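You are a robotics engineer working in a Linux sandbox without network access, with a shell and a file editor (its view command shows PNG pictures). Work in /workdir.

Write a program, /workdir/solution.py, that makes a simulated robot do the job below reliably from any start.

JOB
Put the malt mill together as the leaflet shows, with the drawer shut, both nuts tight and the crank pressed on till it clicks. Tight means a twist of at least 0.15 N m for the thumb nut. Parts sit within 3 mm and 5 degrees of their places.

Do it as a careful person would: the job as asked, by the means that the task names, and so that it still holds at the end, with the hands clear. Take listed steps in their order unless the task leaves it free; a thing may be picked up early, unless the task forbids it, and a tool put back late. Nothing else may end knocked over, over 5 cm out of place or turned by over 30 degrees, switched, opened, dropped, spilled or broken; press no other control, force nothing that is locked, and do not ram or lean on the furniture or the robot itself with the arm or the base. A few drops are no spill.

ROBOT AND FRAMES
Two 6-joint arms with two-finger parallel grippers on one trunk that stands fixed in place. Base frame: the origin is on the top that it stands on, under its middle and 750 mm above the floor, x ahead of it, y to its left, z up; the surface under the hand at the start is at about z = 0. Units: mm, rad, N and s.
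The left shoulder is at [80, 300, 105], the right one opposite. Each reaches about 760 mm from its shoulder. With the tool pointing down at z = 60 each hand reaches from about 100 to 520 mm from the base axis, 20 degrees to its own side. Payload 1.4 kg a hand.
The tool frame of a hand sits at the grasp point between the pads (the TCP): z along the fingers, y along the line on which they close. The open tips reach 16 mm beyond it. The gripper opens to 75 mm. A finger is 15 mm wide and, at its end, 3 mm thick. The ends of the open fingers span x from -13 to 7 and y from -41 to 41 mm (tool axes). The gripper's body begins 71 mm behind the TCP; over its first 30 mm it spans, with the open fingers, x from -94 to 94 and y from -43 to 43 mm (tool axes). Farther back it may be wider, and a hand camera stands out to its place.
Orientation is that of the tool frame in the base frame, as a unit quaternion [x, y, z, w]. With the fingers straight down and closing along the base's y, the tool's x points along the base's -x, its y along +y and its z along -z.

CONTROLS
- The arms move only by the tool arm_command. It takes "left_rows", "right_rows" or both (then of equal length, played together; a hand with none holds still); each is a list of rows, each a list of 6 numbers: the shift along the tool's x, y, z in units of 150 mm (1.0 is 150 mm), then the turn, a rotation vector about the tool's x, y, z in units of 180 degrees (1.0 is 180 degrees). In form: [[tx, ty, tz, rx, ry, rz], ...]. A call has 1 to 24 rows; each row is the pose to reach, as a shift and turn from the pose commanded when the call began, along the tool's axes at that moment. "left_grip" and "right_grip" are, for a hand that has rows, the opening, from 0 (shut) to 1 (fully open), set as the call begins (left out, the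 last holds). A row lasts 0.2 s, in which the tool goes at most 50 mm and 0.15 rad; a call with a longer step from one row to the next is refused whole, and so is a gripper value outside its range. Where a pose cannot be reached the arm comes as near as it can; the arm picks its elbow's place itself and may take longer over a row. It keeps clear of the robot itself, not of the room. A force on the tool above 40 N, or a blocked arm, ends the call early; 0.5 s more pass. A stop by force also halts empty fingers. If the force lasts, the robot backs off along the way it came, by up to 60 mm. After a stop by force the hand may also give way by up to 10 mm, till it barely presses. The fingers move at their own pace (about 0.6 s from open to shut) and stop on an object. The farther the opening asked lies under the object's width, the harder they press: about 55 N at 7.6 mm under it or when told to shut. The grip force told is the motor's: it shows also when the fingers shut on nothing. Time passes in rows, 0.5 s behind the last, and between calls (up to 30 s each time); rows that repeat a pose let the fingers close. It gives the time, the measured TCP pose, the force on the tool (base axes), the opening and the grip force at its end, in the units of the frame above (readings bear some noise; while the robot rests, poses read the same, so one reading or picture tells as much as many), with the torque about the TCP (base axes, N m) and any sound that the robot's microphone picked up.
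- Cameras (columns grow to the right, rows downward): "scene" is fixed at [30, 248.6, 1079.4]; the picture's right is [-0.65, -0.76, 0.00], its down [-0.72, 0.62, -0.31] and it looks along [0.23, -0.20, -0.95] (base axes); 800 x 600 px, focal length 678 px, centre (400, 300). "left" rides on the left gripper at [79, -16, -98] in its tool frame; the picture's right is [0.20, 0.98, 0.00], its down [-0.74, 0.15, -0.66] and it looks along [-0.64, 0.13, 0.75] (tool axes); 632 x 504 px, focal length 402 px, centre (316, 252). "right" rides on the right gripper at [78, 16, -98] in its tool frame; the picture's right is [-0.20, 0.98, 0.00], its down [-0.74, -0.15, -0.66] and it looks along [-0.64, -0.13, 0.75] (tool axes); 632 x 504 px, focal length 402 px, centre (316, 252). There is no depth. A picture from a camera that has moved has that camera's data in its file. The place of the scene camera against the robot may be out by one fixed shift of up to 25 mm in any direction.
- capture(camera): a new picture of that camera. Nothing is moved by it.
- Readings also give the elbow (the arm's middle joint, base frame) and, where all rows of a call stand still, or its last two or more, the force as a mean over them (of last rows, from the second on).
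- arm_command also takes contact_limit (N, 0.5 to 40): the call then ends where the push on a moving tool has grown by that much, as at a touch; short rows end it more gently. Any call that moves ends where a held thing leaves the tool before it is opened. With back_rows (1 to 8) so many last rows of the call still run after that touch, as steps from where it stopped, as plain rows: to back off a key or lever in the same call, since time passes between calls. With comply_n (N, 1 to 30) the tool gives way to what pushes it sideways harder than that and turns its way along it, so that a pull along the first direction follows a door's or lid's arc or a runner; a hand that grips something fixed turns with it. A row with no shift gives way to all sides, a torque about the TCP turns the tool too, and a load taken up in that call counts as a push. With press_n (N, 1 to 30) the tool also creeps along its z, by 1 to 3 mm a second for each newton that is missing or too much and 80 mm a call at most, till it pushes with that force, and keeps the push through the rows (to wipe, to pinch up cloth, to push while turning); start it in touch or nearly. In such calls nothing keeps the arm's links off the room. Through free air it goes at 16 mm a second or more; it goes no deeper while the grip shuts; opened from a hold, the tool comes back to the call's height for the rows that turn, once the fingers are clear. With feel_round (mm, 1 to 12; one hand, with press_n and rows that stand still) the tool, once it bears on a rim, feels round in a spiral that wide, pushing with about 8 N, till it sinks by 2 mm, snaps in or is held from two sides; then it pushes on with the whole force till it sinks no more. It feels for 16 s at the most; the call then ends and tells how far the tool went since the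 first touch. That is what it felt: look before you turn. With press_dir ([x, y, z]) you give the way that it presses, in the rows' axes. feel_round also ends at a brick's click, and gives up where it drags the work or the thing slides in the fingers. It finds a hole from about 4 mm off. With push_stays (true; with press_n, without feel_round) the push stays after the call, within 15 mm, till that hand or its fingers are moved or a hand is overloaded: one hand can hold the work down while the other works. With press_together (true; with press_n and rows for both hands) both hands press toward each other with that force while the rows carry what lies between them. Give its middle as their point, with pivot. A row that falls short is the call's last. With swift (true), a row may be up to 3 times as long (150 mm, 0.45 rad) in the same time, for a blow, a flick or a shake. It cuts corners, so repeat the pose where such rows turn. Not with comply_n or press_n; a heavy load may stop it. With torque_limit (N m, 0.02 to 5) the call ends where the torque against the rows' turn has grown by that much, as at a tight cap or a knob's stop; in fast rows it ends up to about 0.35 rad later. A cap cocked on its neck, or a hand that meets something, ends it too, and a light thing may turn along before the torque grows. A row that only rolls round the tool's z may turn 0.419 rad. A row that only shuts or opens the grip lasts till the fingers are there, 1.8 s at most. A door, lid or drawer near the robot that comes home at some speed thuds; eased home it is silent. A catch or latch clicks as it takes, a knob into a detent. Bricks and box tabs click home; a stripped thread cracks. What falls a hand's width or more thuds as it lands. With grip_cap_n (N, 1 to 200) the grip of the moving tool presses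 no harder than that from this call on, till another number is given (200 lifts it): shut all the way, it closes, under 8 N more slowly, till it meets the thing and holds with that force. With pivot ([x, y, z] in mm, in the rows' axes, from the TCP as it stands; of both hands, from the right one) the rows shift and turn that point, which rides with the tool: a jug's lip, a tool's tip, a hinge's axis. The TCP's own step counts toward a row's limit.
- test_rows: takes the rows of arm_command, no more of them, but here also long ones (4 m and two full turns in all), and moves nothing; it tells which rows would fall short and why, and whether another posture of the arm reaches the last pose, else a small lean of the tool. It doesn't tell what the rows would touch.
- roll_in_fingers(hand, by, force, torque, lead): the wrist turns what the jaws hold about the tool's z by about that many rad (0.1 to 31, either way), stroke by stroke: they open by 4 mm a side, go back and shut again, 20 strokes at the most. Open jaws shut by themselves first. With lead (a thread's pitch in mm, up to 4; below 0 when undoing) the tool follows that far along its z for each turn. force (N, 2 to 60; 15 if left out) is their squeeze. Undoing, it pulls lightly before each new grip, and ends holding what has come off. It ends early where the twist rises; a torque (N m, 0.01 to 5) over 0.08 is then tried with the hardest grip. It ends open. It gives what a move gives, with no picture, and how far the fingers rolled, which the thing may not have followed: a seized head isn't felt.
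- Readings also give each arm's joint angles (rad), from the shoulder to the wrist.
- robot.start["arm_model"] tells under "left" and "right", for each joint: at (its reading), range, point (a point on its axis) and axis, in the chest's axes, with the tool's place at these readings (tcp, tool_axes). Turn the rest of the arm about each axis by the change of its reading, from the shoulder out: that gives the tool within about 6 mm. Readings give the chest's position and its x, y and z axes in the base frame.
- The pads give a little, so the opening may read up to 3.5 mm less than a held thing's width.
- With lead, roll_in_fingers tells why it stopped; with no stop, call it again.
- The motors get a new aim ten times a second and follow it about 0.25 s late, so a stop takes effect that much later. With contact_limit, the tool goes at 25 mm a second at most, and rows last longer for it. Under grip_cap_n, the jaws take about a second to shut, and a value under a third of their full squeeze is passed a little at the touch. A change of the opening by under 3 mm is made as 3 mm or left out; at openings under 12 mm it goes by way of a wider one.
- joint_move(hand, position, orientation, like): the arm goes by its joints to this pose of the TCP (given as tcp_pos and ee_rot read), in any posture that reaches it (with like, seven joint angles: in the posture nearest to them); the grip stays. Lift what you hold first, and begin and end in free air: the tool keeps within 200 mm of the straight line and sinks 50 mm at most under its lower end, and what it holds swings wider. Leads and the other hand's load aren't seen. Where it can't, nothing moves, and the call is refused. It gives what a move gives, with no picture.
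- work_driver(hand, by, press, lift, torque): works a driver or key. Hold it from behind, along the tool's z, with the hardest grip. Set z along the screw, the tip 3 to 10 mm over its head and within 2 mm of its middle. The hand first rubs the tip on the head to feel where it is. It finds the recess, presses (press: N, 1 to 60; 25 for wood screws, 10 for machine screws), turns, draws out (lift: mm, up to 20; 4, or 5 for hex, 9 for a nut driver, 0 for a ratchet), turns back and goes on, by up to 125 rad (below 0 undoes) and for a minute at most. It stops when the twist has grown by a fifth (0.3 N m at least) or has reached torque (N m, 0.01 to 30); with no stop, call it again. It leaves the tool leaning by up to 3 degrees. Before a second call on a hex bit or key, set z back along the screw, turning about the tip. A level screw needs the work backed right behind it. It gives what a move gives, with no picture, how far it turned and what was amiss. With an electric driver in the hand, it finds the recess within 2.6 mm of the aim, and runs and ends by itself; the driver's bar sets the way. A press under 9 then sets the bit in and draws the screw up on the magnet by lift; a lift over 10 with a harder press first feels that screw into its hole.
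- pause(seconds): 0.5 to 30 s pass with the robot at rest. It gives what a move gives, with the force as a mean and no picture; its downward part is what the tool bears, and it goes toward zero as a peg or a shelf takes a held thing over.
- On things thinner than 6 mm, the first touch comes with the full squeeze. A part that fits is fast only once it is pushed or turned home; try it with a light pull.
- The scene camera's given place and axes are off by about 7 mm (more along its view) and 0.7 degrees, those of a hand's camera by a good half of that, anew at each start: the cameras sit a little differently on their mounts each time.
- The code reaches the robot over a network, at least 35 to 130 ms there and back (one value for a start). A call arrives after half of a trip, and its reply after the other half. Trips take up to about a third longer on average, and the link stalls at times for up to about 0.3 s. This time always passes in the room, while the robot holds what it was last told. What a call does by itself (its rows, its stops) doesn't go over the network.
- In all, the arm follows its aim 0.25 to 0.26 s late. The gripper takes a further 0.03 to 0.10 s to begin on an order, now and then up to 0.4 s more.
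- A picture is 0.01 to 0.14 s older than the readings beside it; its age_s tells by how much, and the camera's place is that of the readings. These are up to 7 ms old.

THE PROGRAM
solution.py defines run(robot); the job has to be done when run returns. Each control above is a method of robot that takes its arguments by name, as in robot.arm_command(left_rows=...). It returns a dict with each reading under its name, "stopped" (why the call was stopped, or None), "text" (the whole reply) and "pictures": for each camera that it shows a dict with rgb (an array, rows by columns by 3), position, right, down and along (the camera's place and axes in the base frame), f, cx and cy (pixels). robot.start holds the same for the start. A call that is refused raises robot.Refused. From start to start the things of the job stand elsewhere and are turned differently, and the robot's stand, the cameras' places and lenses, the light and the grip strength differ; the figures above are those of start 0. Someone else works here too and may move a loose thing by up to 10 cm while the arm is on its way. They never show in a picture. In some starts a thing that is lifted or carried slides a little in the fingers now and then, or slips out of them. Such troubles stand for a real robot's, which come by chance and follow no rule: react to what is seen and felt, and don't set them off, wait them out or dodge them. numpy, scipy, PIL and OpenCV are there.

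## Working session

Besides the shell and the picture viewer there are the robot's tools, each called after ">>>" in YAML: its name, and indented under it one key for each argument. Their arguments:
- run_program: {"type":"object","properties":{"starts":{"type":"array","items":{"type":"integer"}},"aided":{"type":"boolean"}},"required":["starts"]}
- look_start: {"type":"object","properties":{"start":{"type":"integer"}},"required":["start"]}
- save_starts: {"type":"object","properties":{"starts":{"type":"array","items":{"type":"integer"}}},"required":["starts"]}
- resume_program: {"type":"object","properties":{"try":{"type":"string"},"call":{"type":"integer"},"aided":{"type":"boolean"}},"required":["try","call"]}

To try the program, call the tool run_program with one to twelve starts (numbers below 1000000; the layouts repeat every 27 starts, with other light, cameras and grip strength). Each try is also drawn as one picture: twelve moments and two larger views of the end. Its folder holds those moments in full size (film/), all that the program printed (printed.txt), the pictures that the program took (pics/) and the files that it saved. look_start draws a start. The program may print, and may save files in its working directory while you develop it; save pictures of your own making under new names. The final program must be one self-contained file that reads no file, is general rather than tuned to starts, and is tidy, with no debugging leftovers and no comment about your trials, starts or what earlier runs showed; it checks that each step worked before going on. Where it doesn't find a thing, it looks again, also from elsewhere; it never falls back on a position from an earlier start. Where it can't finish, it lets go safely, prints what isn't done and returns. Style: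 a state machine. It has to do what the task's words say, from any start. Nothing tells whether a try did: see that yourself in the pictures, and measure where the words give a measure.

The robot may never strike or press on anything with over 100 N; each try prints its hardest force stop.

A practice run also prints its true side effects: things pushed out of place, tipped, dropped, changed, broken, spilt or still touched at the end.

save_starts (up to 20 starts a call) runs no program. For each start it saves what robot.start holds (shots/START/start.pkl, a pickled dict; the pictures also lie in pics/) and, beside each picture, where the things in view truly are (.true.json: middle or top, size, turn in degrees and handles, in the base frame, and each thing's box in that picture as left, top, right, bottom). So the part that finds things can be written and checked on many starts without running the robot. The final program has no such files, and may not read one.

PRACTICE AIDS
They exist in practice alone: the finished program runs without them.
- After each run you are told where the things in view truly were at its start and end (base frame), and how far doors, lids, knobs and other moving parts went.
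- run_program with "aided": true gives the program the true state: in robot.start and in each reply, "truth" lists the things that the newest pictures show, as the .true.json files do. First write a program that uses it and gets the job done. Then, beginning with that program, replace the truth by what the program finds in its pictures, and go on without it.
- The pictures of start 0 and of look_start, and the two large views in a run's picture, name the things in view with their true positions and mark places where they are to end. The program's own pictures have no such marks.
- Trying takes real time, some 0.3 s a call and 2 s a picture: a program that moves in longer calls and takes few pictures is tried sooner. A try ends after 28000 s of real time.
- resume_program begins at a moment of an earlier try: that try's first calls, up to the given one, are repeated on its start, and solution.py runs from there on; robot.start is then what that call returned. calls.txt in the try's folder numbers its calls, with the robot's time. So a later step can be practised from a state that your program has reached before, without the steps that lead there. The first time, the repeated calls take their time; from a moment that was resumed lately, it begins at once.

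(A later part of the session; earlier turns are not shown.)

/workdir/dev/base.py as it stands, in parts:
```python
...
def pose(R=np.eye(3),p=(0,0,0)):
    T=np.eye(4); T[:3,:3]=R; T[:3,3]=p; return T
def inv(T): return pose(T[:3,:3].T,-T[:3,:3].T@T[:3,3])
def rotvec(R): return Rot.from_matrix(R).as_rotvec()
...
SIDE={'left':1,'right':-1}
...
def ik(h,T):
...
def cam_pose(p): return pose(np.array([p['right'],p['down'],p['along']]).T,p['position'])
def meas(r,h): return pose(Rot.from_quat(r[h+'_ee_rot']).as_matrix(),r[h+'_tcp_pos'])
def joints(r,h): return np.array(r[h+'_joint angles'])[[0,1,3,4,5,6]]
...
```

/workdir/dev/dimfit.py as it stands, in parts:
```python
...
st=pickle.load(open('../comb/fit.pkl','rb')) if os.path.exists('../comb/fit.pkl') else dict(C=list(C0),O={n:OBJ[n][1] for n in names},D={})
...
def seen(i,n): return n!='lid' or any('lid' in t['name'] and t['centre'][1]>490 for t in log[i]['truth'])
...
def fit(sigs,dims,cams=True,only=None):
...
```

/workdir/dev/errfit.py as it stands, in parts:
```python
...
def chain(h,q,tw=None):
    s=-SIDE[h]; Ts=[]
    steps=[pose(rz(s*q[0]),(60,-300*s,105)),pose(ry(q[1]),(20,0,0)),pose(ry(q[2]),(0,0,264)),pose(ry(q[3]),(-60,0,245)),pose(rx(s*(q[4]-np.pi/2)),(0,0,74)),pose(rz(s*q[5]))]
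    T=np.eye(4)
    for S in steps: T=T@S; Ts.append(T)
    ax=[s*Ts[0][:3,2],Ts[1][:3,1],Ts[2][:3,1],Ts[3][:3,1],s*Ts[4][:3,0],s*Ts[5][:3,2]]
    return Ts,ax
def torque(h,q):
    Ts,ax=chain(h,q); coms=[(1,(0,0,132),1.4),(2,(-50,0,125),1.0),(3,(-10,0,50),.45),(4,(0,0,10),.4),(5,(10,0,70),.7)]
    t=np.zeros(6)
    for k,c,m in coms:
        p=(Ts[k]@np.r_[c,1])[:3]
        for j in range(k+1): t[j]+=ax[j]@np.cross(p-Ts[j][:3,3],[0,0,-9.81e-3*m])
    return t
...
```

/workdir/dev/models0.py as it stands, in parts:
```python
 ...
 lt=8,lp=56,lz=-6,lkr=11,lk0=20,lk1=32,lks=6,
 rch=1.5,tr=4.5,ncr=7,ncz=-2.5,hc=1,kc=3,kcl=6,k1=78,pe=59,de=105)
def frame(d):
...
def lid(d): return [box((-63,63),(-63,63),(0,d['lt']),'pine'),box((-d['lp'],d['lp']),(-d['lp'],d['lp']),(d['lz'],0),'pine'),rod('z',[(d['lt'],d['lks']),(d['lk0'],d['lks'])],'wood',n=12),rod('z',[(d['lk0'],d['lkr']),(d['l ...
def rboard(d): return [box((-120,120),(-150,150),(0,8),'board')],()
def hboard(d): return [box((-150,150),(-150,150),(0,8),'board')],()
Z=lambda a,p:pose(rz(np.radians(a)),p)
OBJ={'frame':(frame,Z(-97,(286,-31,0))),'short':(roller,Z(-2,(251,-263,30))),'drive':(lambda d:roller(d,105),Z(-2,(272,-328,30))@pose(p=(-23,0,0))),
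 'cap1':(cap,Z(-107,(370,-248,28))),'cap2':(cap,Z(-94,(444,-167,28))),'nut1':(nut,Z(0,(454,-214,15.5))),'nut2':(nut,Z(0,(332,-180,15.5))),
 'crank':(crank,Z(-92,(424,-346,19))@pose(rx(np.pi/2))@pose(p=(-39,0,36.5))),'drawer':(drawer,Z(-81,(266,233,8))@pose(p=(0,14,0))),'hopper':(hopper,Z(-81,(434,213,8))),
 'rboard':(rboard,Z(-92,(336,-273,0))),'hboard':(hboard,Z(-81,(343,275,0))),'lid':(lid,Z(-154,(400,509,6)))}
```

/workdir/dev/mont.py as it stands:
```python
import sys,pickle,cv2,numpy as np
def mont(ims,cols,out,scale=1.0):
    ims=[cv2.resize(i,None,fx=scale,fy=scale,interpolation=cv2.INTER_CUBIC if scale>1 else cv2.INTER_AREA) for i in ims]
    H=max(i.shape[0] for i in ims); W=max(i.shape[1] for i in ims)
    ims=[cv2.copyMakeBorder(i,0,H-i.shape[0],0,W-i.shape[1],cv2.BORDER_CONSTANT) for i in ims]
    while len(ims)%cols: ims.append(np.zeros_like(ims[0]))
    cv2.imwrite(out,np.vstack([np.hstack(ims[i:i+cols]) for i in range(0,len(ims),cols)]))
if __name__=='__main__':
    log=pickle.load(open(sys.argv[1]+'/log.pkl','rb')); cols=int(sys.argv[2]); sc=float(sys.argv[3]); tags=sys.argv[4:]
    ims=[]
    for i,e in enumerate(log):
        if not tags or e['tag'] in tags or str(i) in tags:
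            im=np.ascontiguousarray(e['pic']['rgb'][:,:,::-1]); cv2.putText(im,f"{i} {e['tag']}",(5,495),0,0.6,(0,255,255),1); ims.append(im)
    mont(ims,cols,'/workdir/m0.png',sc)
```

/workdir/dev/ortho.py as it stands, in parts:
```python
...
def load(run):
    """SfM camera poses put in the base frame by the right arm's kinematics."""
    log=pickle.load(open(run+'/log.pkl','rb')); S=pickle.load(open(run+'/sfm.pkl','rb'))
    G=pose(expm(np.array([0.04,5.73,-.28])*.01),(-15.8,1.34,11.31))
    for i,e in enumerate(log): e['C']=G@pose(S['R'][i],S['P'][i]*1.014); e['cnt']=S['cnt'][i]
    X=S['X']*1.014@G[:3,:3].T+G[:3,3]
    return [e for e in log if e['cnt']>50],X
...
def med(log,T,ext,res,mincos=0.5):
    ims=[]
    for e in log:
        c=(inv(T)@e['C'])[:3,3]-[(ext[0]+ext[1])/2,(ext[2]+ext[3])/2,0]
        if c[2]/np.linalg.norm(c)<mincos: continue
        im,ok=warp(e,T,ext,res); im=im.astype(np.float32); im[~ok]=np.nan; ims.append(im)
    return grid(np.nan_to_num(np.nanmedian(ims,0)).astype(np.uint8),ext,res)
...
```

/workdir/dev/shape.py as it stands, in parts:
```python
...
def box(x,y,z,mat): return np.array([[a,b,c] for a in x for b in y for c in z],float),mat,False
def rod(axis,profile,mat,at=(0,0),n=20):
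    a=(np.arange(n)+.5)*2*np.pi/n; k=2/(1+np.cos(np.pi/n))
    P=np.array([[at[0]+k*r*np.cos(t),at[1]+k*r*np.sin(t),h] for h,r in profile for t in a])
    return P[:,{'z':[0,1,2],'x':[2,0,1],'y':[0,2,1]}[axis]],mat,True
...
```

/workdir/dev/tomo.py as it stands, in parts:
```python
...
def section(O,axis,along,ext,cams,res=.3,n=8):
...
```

View /workdir/m0.png

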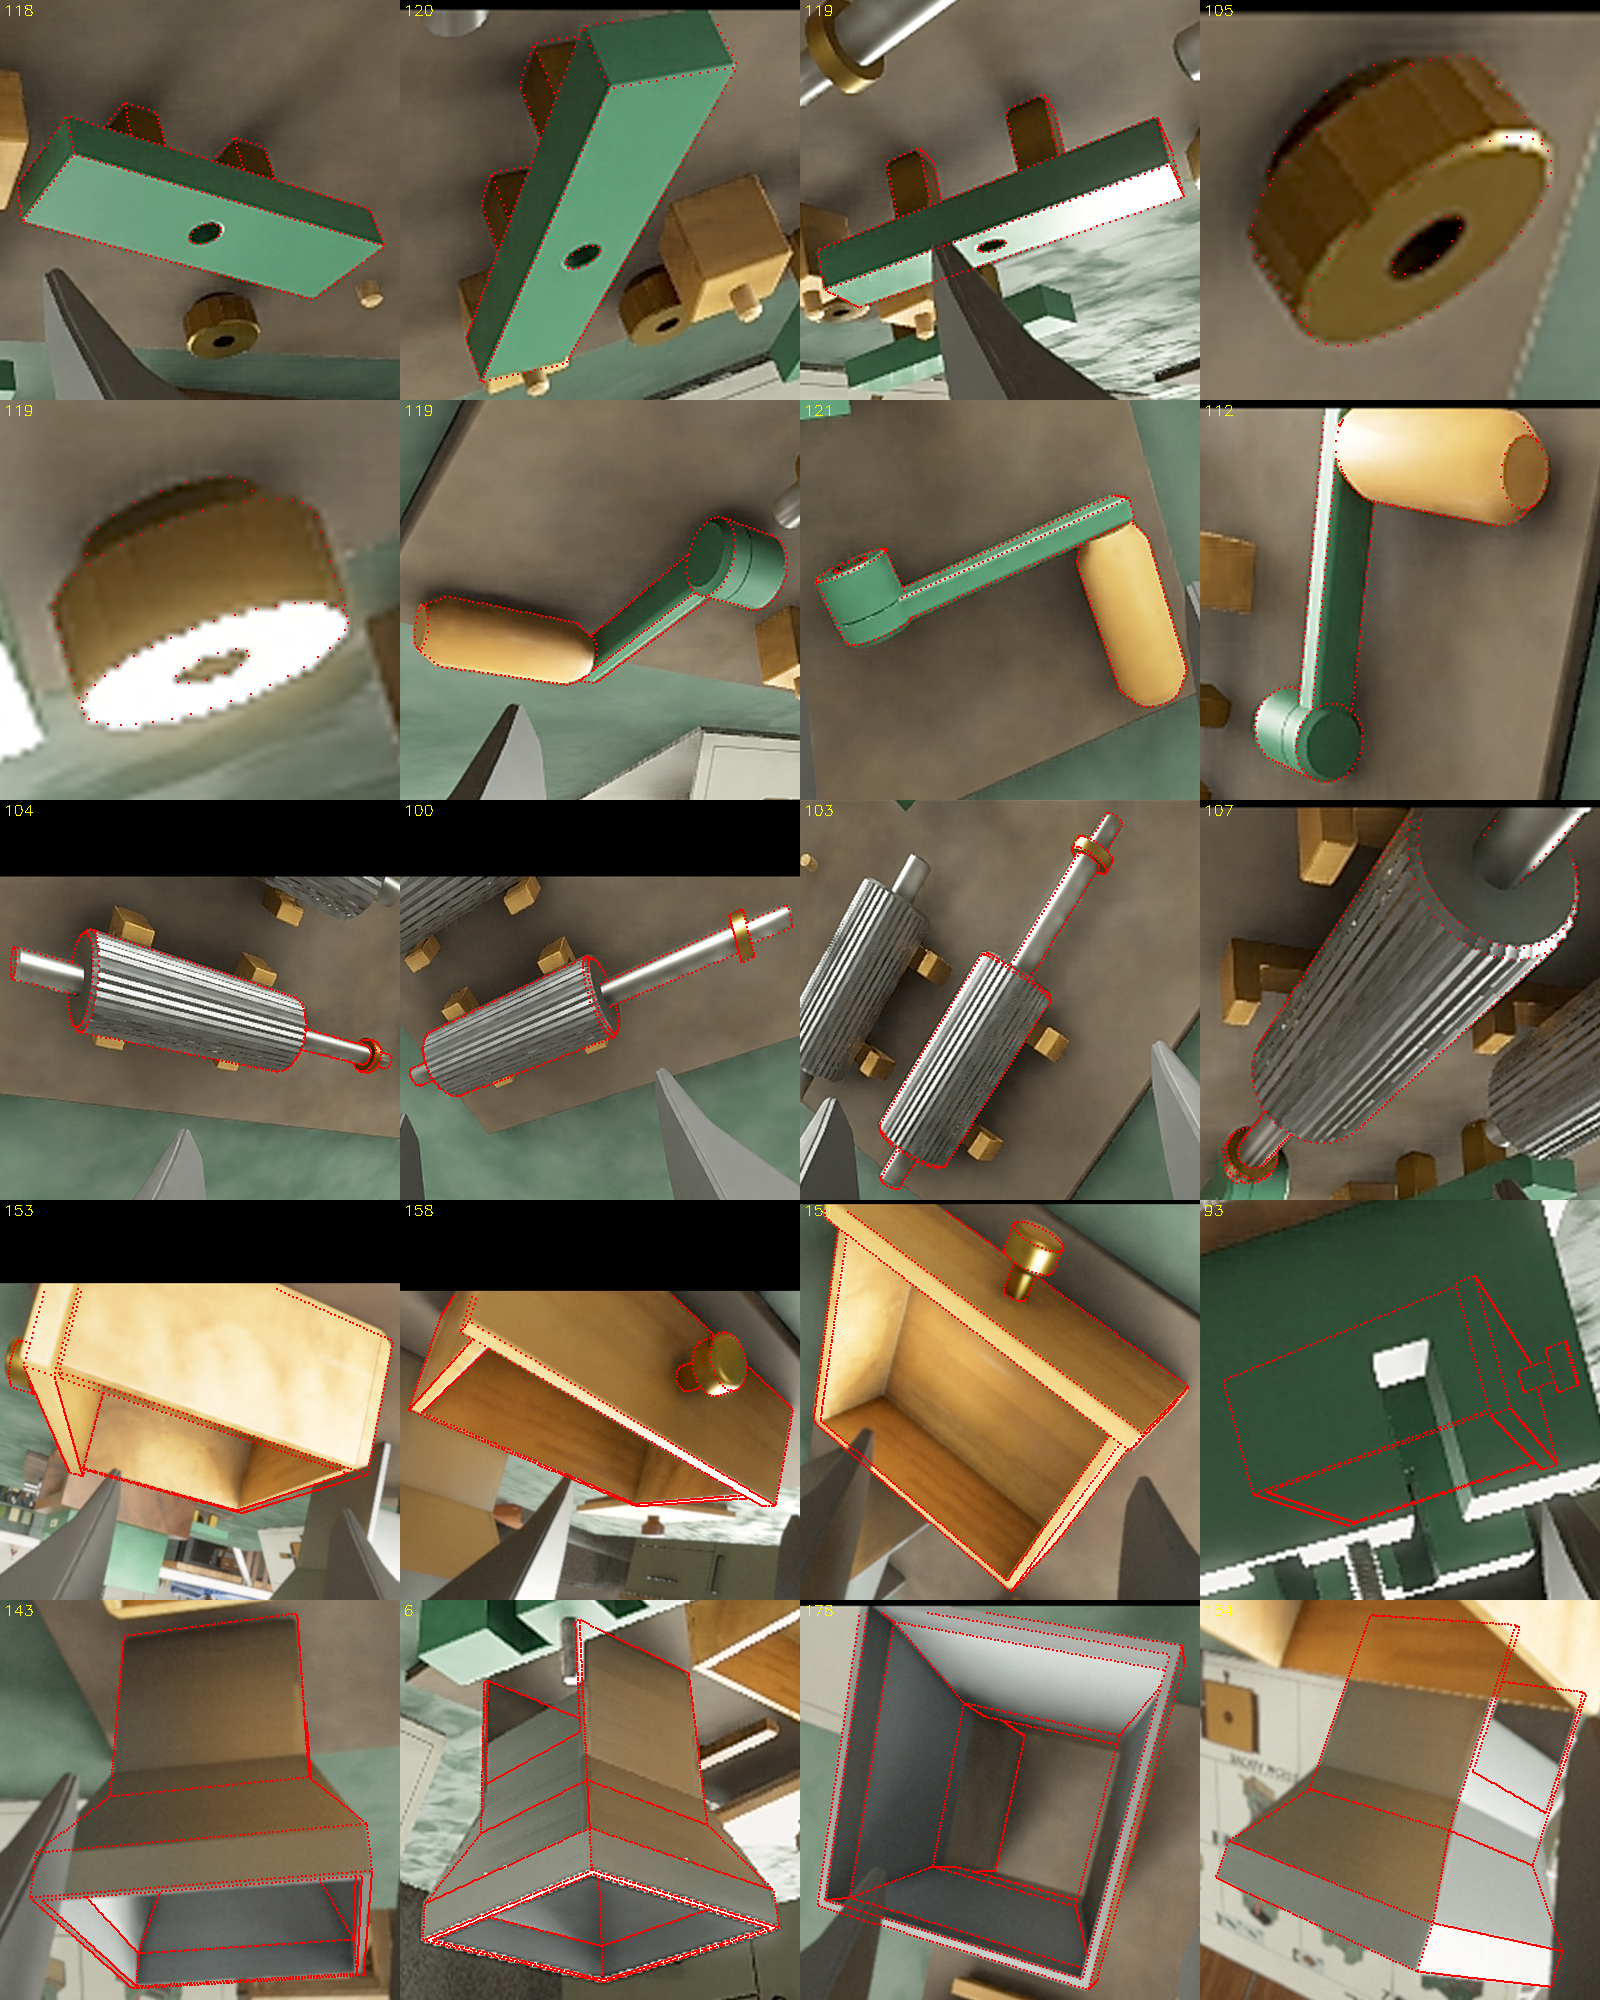

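```bash
cd /workdir/dev
cat > t4.py <<'E'
from tomo import *
def cams(n,m=40):
    c=sorted((np.linalg.norm(st['C'][i][:3,3]-st['O'][n][:3,3]),i) for i in range(len(log)) if seen(i,n) and (lambda p:p[2]>0 and abs(p[0]/p[2])<.6 and -.6<p[1]/p[2]<.2)((inv(st['C'][i])@st['O'][n])[:3,3]))
    return [(i,st['C'][i]) for _,i in c[:m]]
O=st['O']['hopper']; c=cams('hopper')
ims=[section(O,1,(-30,30),(-70,70,-5,150),c,.36,5),section(O,0,(-30,30),(-70,70,-5,150),c,.36,5),section(st['O']['lid'],0,(-45,45),(-70,70,-15,40),cams('lid'),.36,6)]
mont(ims,3,'../m0.png')
from ortho import med
L=[dict(pic=e['pic'],C=st['C'][i]) for i,e in enumerate(log)]
ims=[med(L,st['O']['rboard']@pose(p=(0,0,z)),(-125,125,-155,155),.55,.75) for z in(10,20,32)]+[med(L,st['O']['hboard']@pose(p=(0,0,17)),(-155,155,-155,155),.55,.6)]
mont(ims,4,'../m1.png',.8)
a,b=cv2.imread('../m0.png'),cv2.imread('../m1.png'); mont([a,b],1,'../m0.png',.88)
E
time python3 t4.py 2>&1 | grep -v -i warn
```

```text
y (-30, 30) (-61.7,143.5) (-61.4,140.6) (-60.3,143.9) (-60.3,124.8) (-57.0,145.0) (-56.7,142.8) (-53.8,146.0) (-52.4,146.4) (-45.9,147.8) (-40.1,39.5) (-38.7,37.7) (40.5,40.6) (40.5,76.6) (48.8,139.6) (49.9,137.4) (52.8,141.7) (56.7,143.5) (57.8,123.7) (60.0,142.4) (60.0,124.8) (66.1,148.2) (67.9,149.3)
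x (-30, 30) (-60.6,146.4) (-60.3,142.8) (-60.3,125.2) (-56.7,143.2) (-56.3,139.9) (-54.9,120.8) (-48.4,137.0) (-46.2,10.3) (-45.2,134.9) (-40.5,77.3) (-40.5,1.0) (-38.0,126.2) (-37.2,76.6) (-36.9,74.0) (-35.8,124.1) (42.7,150.0) (45.2,148.9) (52.8,146.4) (54.2,146.0) (56.7,142.8) (56.7,125.2) (58.9,144.2)
x (-45, 45) (-62.4,11.2) (60.7,-14.7) (61.0,-12.2) (61.4,2.9) (61.4,-10.0) (61.8,-7.2) (62.5,-3.2) (62.8,9.8) (62.8,-1.4) (63.2,0.4) (64.3,5.4) (64.3,17.7) (65.0,22.0) (65.7,25.6) (66.1,27.4) (66.4,29.2) (66.8,-2.5) (67.2,32.4) (67.5,-5.4) (67.5,34.2) (69.3,-11.1) (69.3,33.9)
real	0m30.902s
user	0m41.301s
sys	0m3.677s
```

View /workdir/m0.png

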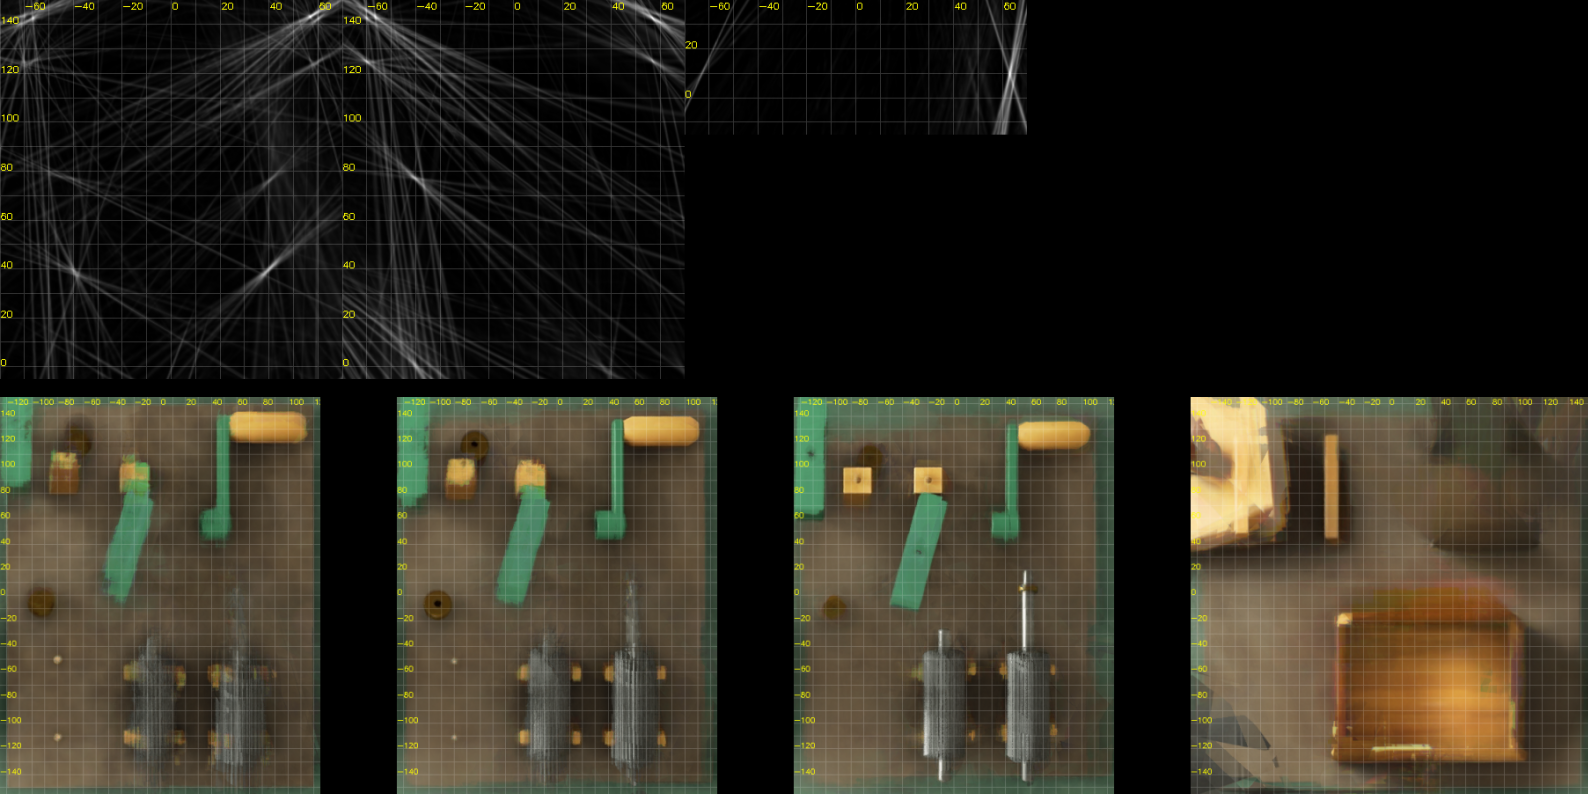

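```bash
cd /workdir/dev; python3 - <<'E'
s=open('models0.py').read()
s=s.replace("def rboard(d): return [box((-120,120),(-150,150),(0,8),'board')],()","""def rboard(d):
    S=[box((-120,120),(-150,150),(0,8),'board')]
    for x in(-75,-20): S+=[box((x-d['b1'],x+d['b1']),(90-d['b2'],90+d['b2']),(8,d['b3']),'pine'),rod('z',[(d['b3'],d['b4']),(40,d['b4'])],'pine',(x,90),12)]
    for y in(-50,-110): S+=[rod('z',[(8,d['b5']),(d['b6'],d['b5'])],'pine',(-75,y),12)]
    for x in(-8,57):
        for y in(-60,-110): S+=[box((x+s*d['b7'],x+s*d['b8']),(y-d['b9'],y+d['b9']),(8,d['ba']),'pine') for s in(-1,1)]+[box((x-d['b8'],x+d['b8']),(y-d['b9'],y+d['b9']),(8,14),'pine')]
    return S,()""")
s=s.replace("def hboard(d): return [box((-150,150),(-150,150),(0,8),'board')],()","def hboard(d): return [box((-150,150),(-150,150),(0,8),'board')]+[box((x-d['bb'],x+d['bb']),(d['bc'],d['bd']),(8,17),'pine') for x in(d['be'],d['bf'])],()")
s=s.replace(" rch=1.5,"," b1=11,b2=10,b3=32,b4=2.8,b5=2.6,b6=16,b7=17,b8=23,b9=5,ba=26,bb=5,bc=45,bd=125,be=-40,bf=-110,rch=1.5,")
open('models0.py','w').write(s)
E
cat > t3.py <<'E'
from dimfit import *
st['D'].update(hz0=39,hz1=77,hx=40.3,hy=40.3,foy=33.5,fc=61)
K=[k for k in D]
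fit([2,1.5,1.5,1,1,1],K)
for n in names: print(n,st['O'][n][:3,3]-OBJ[n][1][:3,3],np.degrees(rotvec(st['O'][n][:3,:3]@OBJ[n][1][:3,:3].T)))
E
python3 t3.py; cat > errfit2.py <<'E'
from errfit import *
log=pickle.load(open('../comb/log.pkl','rb')); st=pickle.load(open('../comb/fit.pkl','rb'))
for h in SIDE:
    I=[i for i,e in enumerate(log) if e['hand']==h and e['tag'] in('v','frame')]
    M=np.mean([inv(meas(log[i]['r'],h))@cam_pose(log[i]['pic']) for i in I],0); u,_,v=np.linalg.svd(M[:3,:3]); M[:3,:3]=u@v
    rows=[];Y=[];Q=[]
    for i in I:
        C=cam_pose(log[i]['pic']); u,_,v=np.linalg.svd(C[:3,:3]); C[:3,:3]=u@v
        q=ik(h,C@inv(M)); Ts,ax=chain(h,q); tau=torque(h,q); p=C[:3,3]; O=st['C'][i]; Q.append(q)
        tw=lambda a,o:np.r_[np.cross(a,p-o),a*200]*np.pi/180; sh=lambda a:np.r_[a,0,0,0]
        Jq=[tw(ax[j],Ts[j][:3,3]) for j in range(6)]; dq=np.sign(joints(log[i]['r'],h)-joints(log[i-1]['r'],h))
        f=dict(off=Jq,mount=[tw(a,p) for a in C[:3,:3].T]+[sh(a) for a in C[:3,:3].T],base=[tw(a,Ts[0][:3,3]) for a in np.eye(3)[:2]]+[sh(a) for a in np.eye(3)],
          comp=[Jq[j]*tau[j] for j in range(1,6)],play=[Jq[j]*np.tanh(tau[j]/.02) for j in range(3,6)],dirn=[Jq[j]*dq[j] for j in range(6)],
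          sin=[Jq[j]*g(q[j]) for j in range(6) for g in(np.sin,np.cos)],sin2=[Jq[j]*g(2*q[j]) for j in range(6) for g in(np.sin,np.cos)],
          axes=[tw(a,Ts[j][:3,3]) for j in range(1,5) for a in Ts[j][:3,:3].T],links=[sh(a) for j in range(0,5) for a in Ts[j][:3,:3].T])
        rows.append(f); Y.append(np.r_[O[:3,3]-p,200*rotvec(O[:3,:3]@C[:3,:3].T)])
    Y=np.array(Y); print(h,len(I),'raw',np.sqrt((Y**2).mean(0)))
    for mode in('','comp','comp play','comp dirn','comp sin','comp axes','comp links','comp sin sin2','comp axes links','comp play dirn sin axes links'):
        ks=['off','mount','base']+mode.split(); A=np.vstack([np.array([v for k in ks for v in f[k]]).T for f in rows]); w=np.ones(len(A))
        for _ in range(8):
            x=np.linalg.solve(A.T@(w[:,None]*A)+.1*np.eye(A.shape[1]),A.T@(w*Y.ravel())); r=Y.ravel()-A@x; w=1/(1+r**2/2)
        print(f'{mode:32s}',1.48*np.median(abs(r.reshape(-1,6)),0))
        if mode in('comp','comp play dirn sin axes links'):
            o=0
            for k in ks: n=len(rows[0][k]); print('      ',k,x[o:o+n]); o+=n
E
python3 errfit2.py
```

```text
{'frame': 0.83, 'short': 0.58, 'drive': 0.63, 'cap1': 0.79, 'cap2': 0.84, 'nut1': 0.66, 'nut2': 0.81, 'crank': 0.75, 'drawer': 0.8, 'hopper': 0.83, 'rboard': 0.7, 'hboard': 0.66, 'lid': 0.69}
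{'fz': 73.5, 'fb': 7.4, 'fc': 60.4, 'fw': 71.5, 'fr': 50.0, 'fox': 41.8, 'foy': 33.8, 'cx0': 42.3, 'cx1': 64.0, 'cy': 48.0, 'cz': 132.6, 'sy': 16.6, 'sw': 5.3, 'sx': 60.2, 'sz': 101.9, 'ry0': 33.5, 'ry1': 42.7, 'ry2': 48.0, 'rz0': 86.1, 'rz1': 96.4, 'stx': 53.2, 'str': 2.8, 'rl': 41.0, 'rr': 15.9, 'pr': 4.4, 'cl0': 88.2, 'cl1': 92.3, 'clr': 7.8, 'ct': 12.2, 'pgy': 16.7, 'pgw': 4.9, 'pgx': 5.1, 'pgo': 0.6, 'chr': 3.5, 'nr': 10.5, 'nh': 2.9, 'hl': 20.0, 'hr': 11.0, 'a0': 13.0, 'a1': 19.6, 'aw': 6.4, 'kl': 73.2, 'kr': 11.0, 'ae': 80.7, 'dx': 70.1, 'dy0': -50.3, 'dy1': 54.3, 'dz': 51.1, 'dt': 4.8, 'db': 4.1, 'df': -58.2, 'dfx': 74.5, 'dfz0': 0.6, 'dfz1': 54.3, 'dk0': -72.1, 'dk1': -81.3, 'dkr': 9.8, 'dks': 4.9, 'dkz': 27.1, 'dkx': -0.2, 'ht': 3.3, 'hx': 40.9, 'hy': 40.1, 'hz0': 40.7, 'hz1': 77.0, 'hz2': 125.0, 'lt': 11.2, 'lp': 56.0, 'lz': -6.0, 'lkr': 11.4, 'lk0': 22.2, 'lk1': 34.8, 'lks': 6.5, 'b1': 10.8, 'b2': 9.9, 'b3': 32.3, 'b4': 2.7, 'b5': 2.1, 'b6': 14.6, 'b7': 15.6, 'b8': 22.3, 'b9': 4.8, 'ba': 24.3, 'bb': 4.9, 'bc': 44.9, 'bd': 125.3, 'be': -40.4, 'bf': -109.8, 'rch': 1.4, 'tr': 3.3, 'ncr': 6.7, 'ncz': -2.7, 'hc': 1.0, 'kc': 4.1, 'kcl': 6.9, 'k1': 78.0, 'pe': 59.0, 'de': 105.0}
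frame [ 0.24  0.   -1.53] [-0.12  0.27 -0.25]
short [-1.37 -0.41 -2.26] [-9.66  0.82 -0.52]
drive [-2.21 -1.26 -2.11] [ 0.05  0.01 -0.49]
cap1 [-1.28 -0.76 -2.91] [ 0.24  0.09 -0.78]
cap2 [-0.46 -0.51 -3.54] [ 0.63  0.17 -0.25]
nut1 [-0.58 -1.39 -3.88] [ 0.03  0.75 -1.23]
nut2 [-0.59 -1.14 -3.36] [-0.69 -0.22  0.19]
crank [-0.63 -1.65 -2.89] [-0.71  0.31 -0.59]
drawer [-0.13 -0.08 -3.96] [-0.2  0.6 -0.4]
hopper [ 1.13  0.14 -4.42] [-0.12  0.2  -0.34]
rboard [-1.54 -1.48 -3.15] [-0.16  0.16 -0.52]
hboard [ 1.47  0.67 -4.86] [-0.07  0.25 -0.41]
lid [ 2.39  1.19 -8.51] [-0.29 -0.29  0.04]
left 54 raw [13.09  9.77 11.32  3.99 18.6   6.85]
                                 [0.41 0.75 0.64 0.57 0.34 0.61]
comp                             [0.47 0.68 0.51 0.4  0.36 0.62]
       off [-0.27  0.1  -0.5   3.28 -1.9   3.34]
       mount [-0.11 -0.11  0.08 -1.44 -0.8  -2.63]
       base [-0.03 -0.48 15.23  4.99 -5.86]
       comp [0.07 0.13 0.37 0.84 0.41]
comp play                        [0.44 0.72 0.51 0.26 0.28 0.57]
comp dirn                        [0.38 0.56 0.41 0.38 0.33 0.38]
comp sin                         [0.61 0.67 0.53 0.31 0.31 0.48]
comp axes                        [0.44 0.59 0.48 0.33 0.42 0.63]
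comp links                       [0.5  0.6  0.51 0.41 0.42 0.6 ]
comp sin sin2                    [0.49 0.65 0.51 0.23 0.33 0.43]
comp axes links                  [0.45 0.56 0.53 0.36 0.46 0.58]
comp play dirn sin axes links    [0.42 0.54 0.54 0.24 0.28 0.29]
       off [-0.14 -1.26  0.09  0.95 -0.75  1.88]
       mount [-0.1  -0.3   0.27 -0.88 -1.26 -2.11]
       base [ 0.04 -0.62 14.35  5.87 -1.98]
       comp [0.25 0.17 0.64 0.43 0.43]
       play [0.96 0.09 0.01]
       dirn [-0.09 -0.04 -0.05  0.   -0.04 -0.06]
       sin [-0.27 -0.05 -1.47  1.5  -0.21  0.03  0.19 -0.08  0.39  0.3  -0.04 -0.09]
       axes [-0.   -1.26  0.08  0.09  0.09 -0.21  0.74  0.95  0.27  0.75 -0.27 -1.88]
       links [ 2.78  0.01 -1.98 -0.29  0.01 -0.8   0.17  0.01 -1.51 -0.85  0.01 -0.59 -0.85  1.18 -0.77]
right 53 raw [4.91 2.5  0.98 1.67 0.76 1.56]
                                 [0.34 0.45 0.27 0.28 0.39 0.6 ]
comp                             [0.5  0.32 0.29 0.38 0.32 0.62]
       off [-0.47  0.43 -1.03 -0.08 -0.56  0.41]
       mount [-0.04  0.03 -0.32  0.39  2.8  -1.6 ]
       base [-0.18 -1.03 -1.9  -0.78 -2.26]
       comp [0.09 0.22 0.4  1.01 0.09]
comp play                        [0.49 0.31 0.27 0.3  0.26 0.61]
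comp dirn                        [0.42 0.3  0.28 0.3  0.24 0.37]
comp sin                         [0.32 0.3  0.24 0.21 0.27 0.6 ]
comp axes                        [0.44 0.38 0.27 0.37 0.29 0.6 ]
comp links                       [0.48 0.32 0.28 0.38 0.29 0.58]
comp sin sin2                    [0.33 0.29 0.26 0.21 0.25 0.57]
comp axes links                  [0.45 0.36 0.26 0.36 0.28 0.6 ]
comp play dirn sin axes links    [0.31 0.25 0.2  0.2  0.19 0.36]
       off [-0.15 -0.71 -0.52 -0.01 -0.3   0.21]
       mount [-0.07  0.06 -0.34  0.31  1.74 -0.35]
       base [-0.2  -1.06 -1.73 -0.26 -1.33]
       comp [ 0.15  0.12  0.33  0.51 -0.34]
       play [ 0.08  0.08 -0.03]
       dirn [-0.08 -0.01 -0.01 -0.02 -0.02 -0.01]
       sin [ 0.07 -0.35 -1.03  1.63  0.27 -0.39 -0.03 -0.36 -0.04  0.02 -0.03 -0.02]
       axes [-0.04 -0.71  0.04  0.05 -0.52 -0.08 -0.   -0.01  0.2  -0.3   0.19  0.21]
       links [-0.85 -0.23 -1.33 -0.04 -0.23 -1.11  0.   -0.23 -0.49 -0.3  -0.23 -0.82 -0.3   0.03 -1.41]
```

```bash
cd /workdir; ls; ls dev; wc -l dev/*.py
```

```text
comb
dev
m0.png
m1.png
pics
runs
shots
solution.py
start0
tab.py
__pycache__
a.txt
b.txt
base.py
dimfit.py
errfit.py
errfit2.py
initcams.py
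kin0.py
models0.py
mont.py
ortho.py
sfm.py
shape.py
t1.py
t2.py
t3.py
t4.py
tomo.py
ws.py
   85 dev/base.py
  112 dev/dimfit.py
   43 dev/errfit.py
   25 dev/errfit2.py
   16 dev/initcams.py
   18 dev/kin0.py
   54 dev/models0.py
   14 dev/mont.py
   37 dev/ortho.py
   63 dev/sfm.py
   78 dev/shape.py
    6 dev/t1.py
   14 dev/t2.py
    5 dev/t3.py
   12 dev/t4.py
   28 dev/tomo.py
   16 dev/ws.py
  626 total
```

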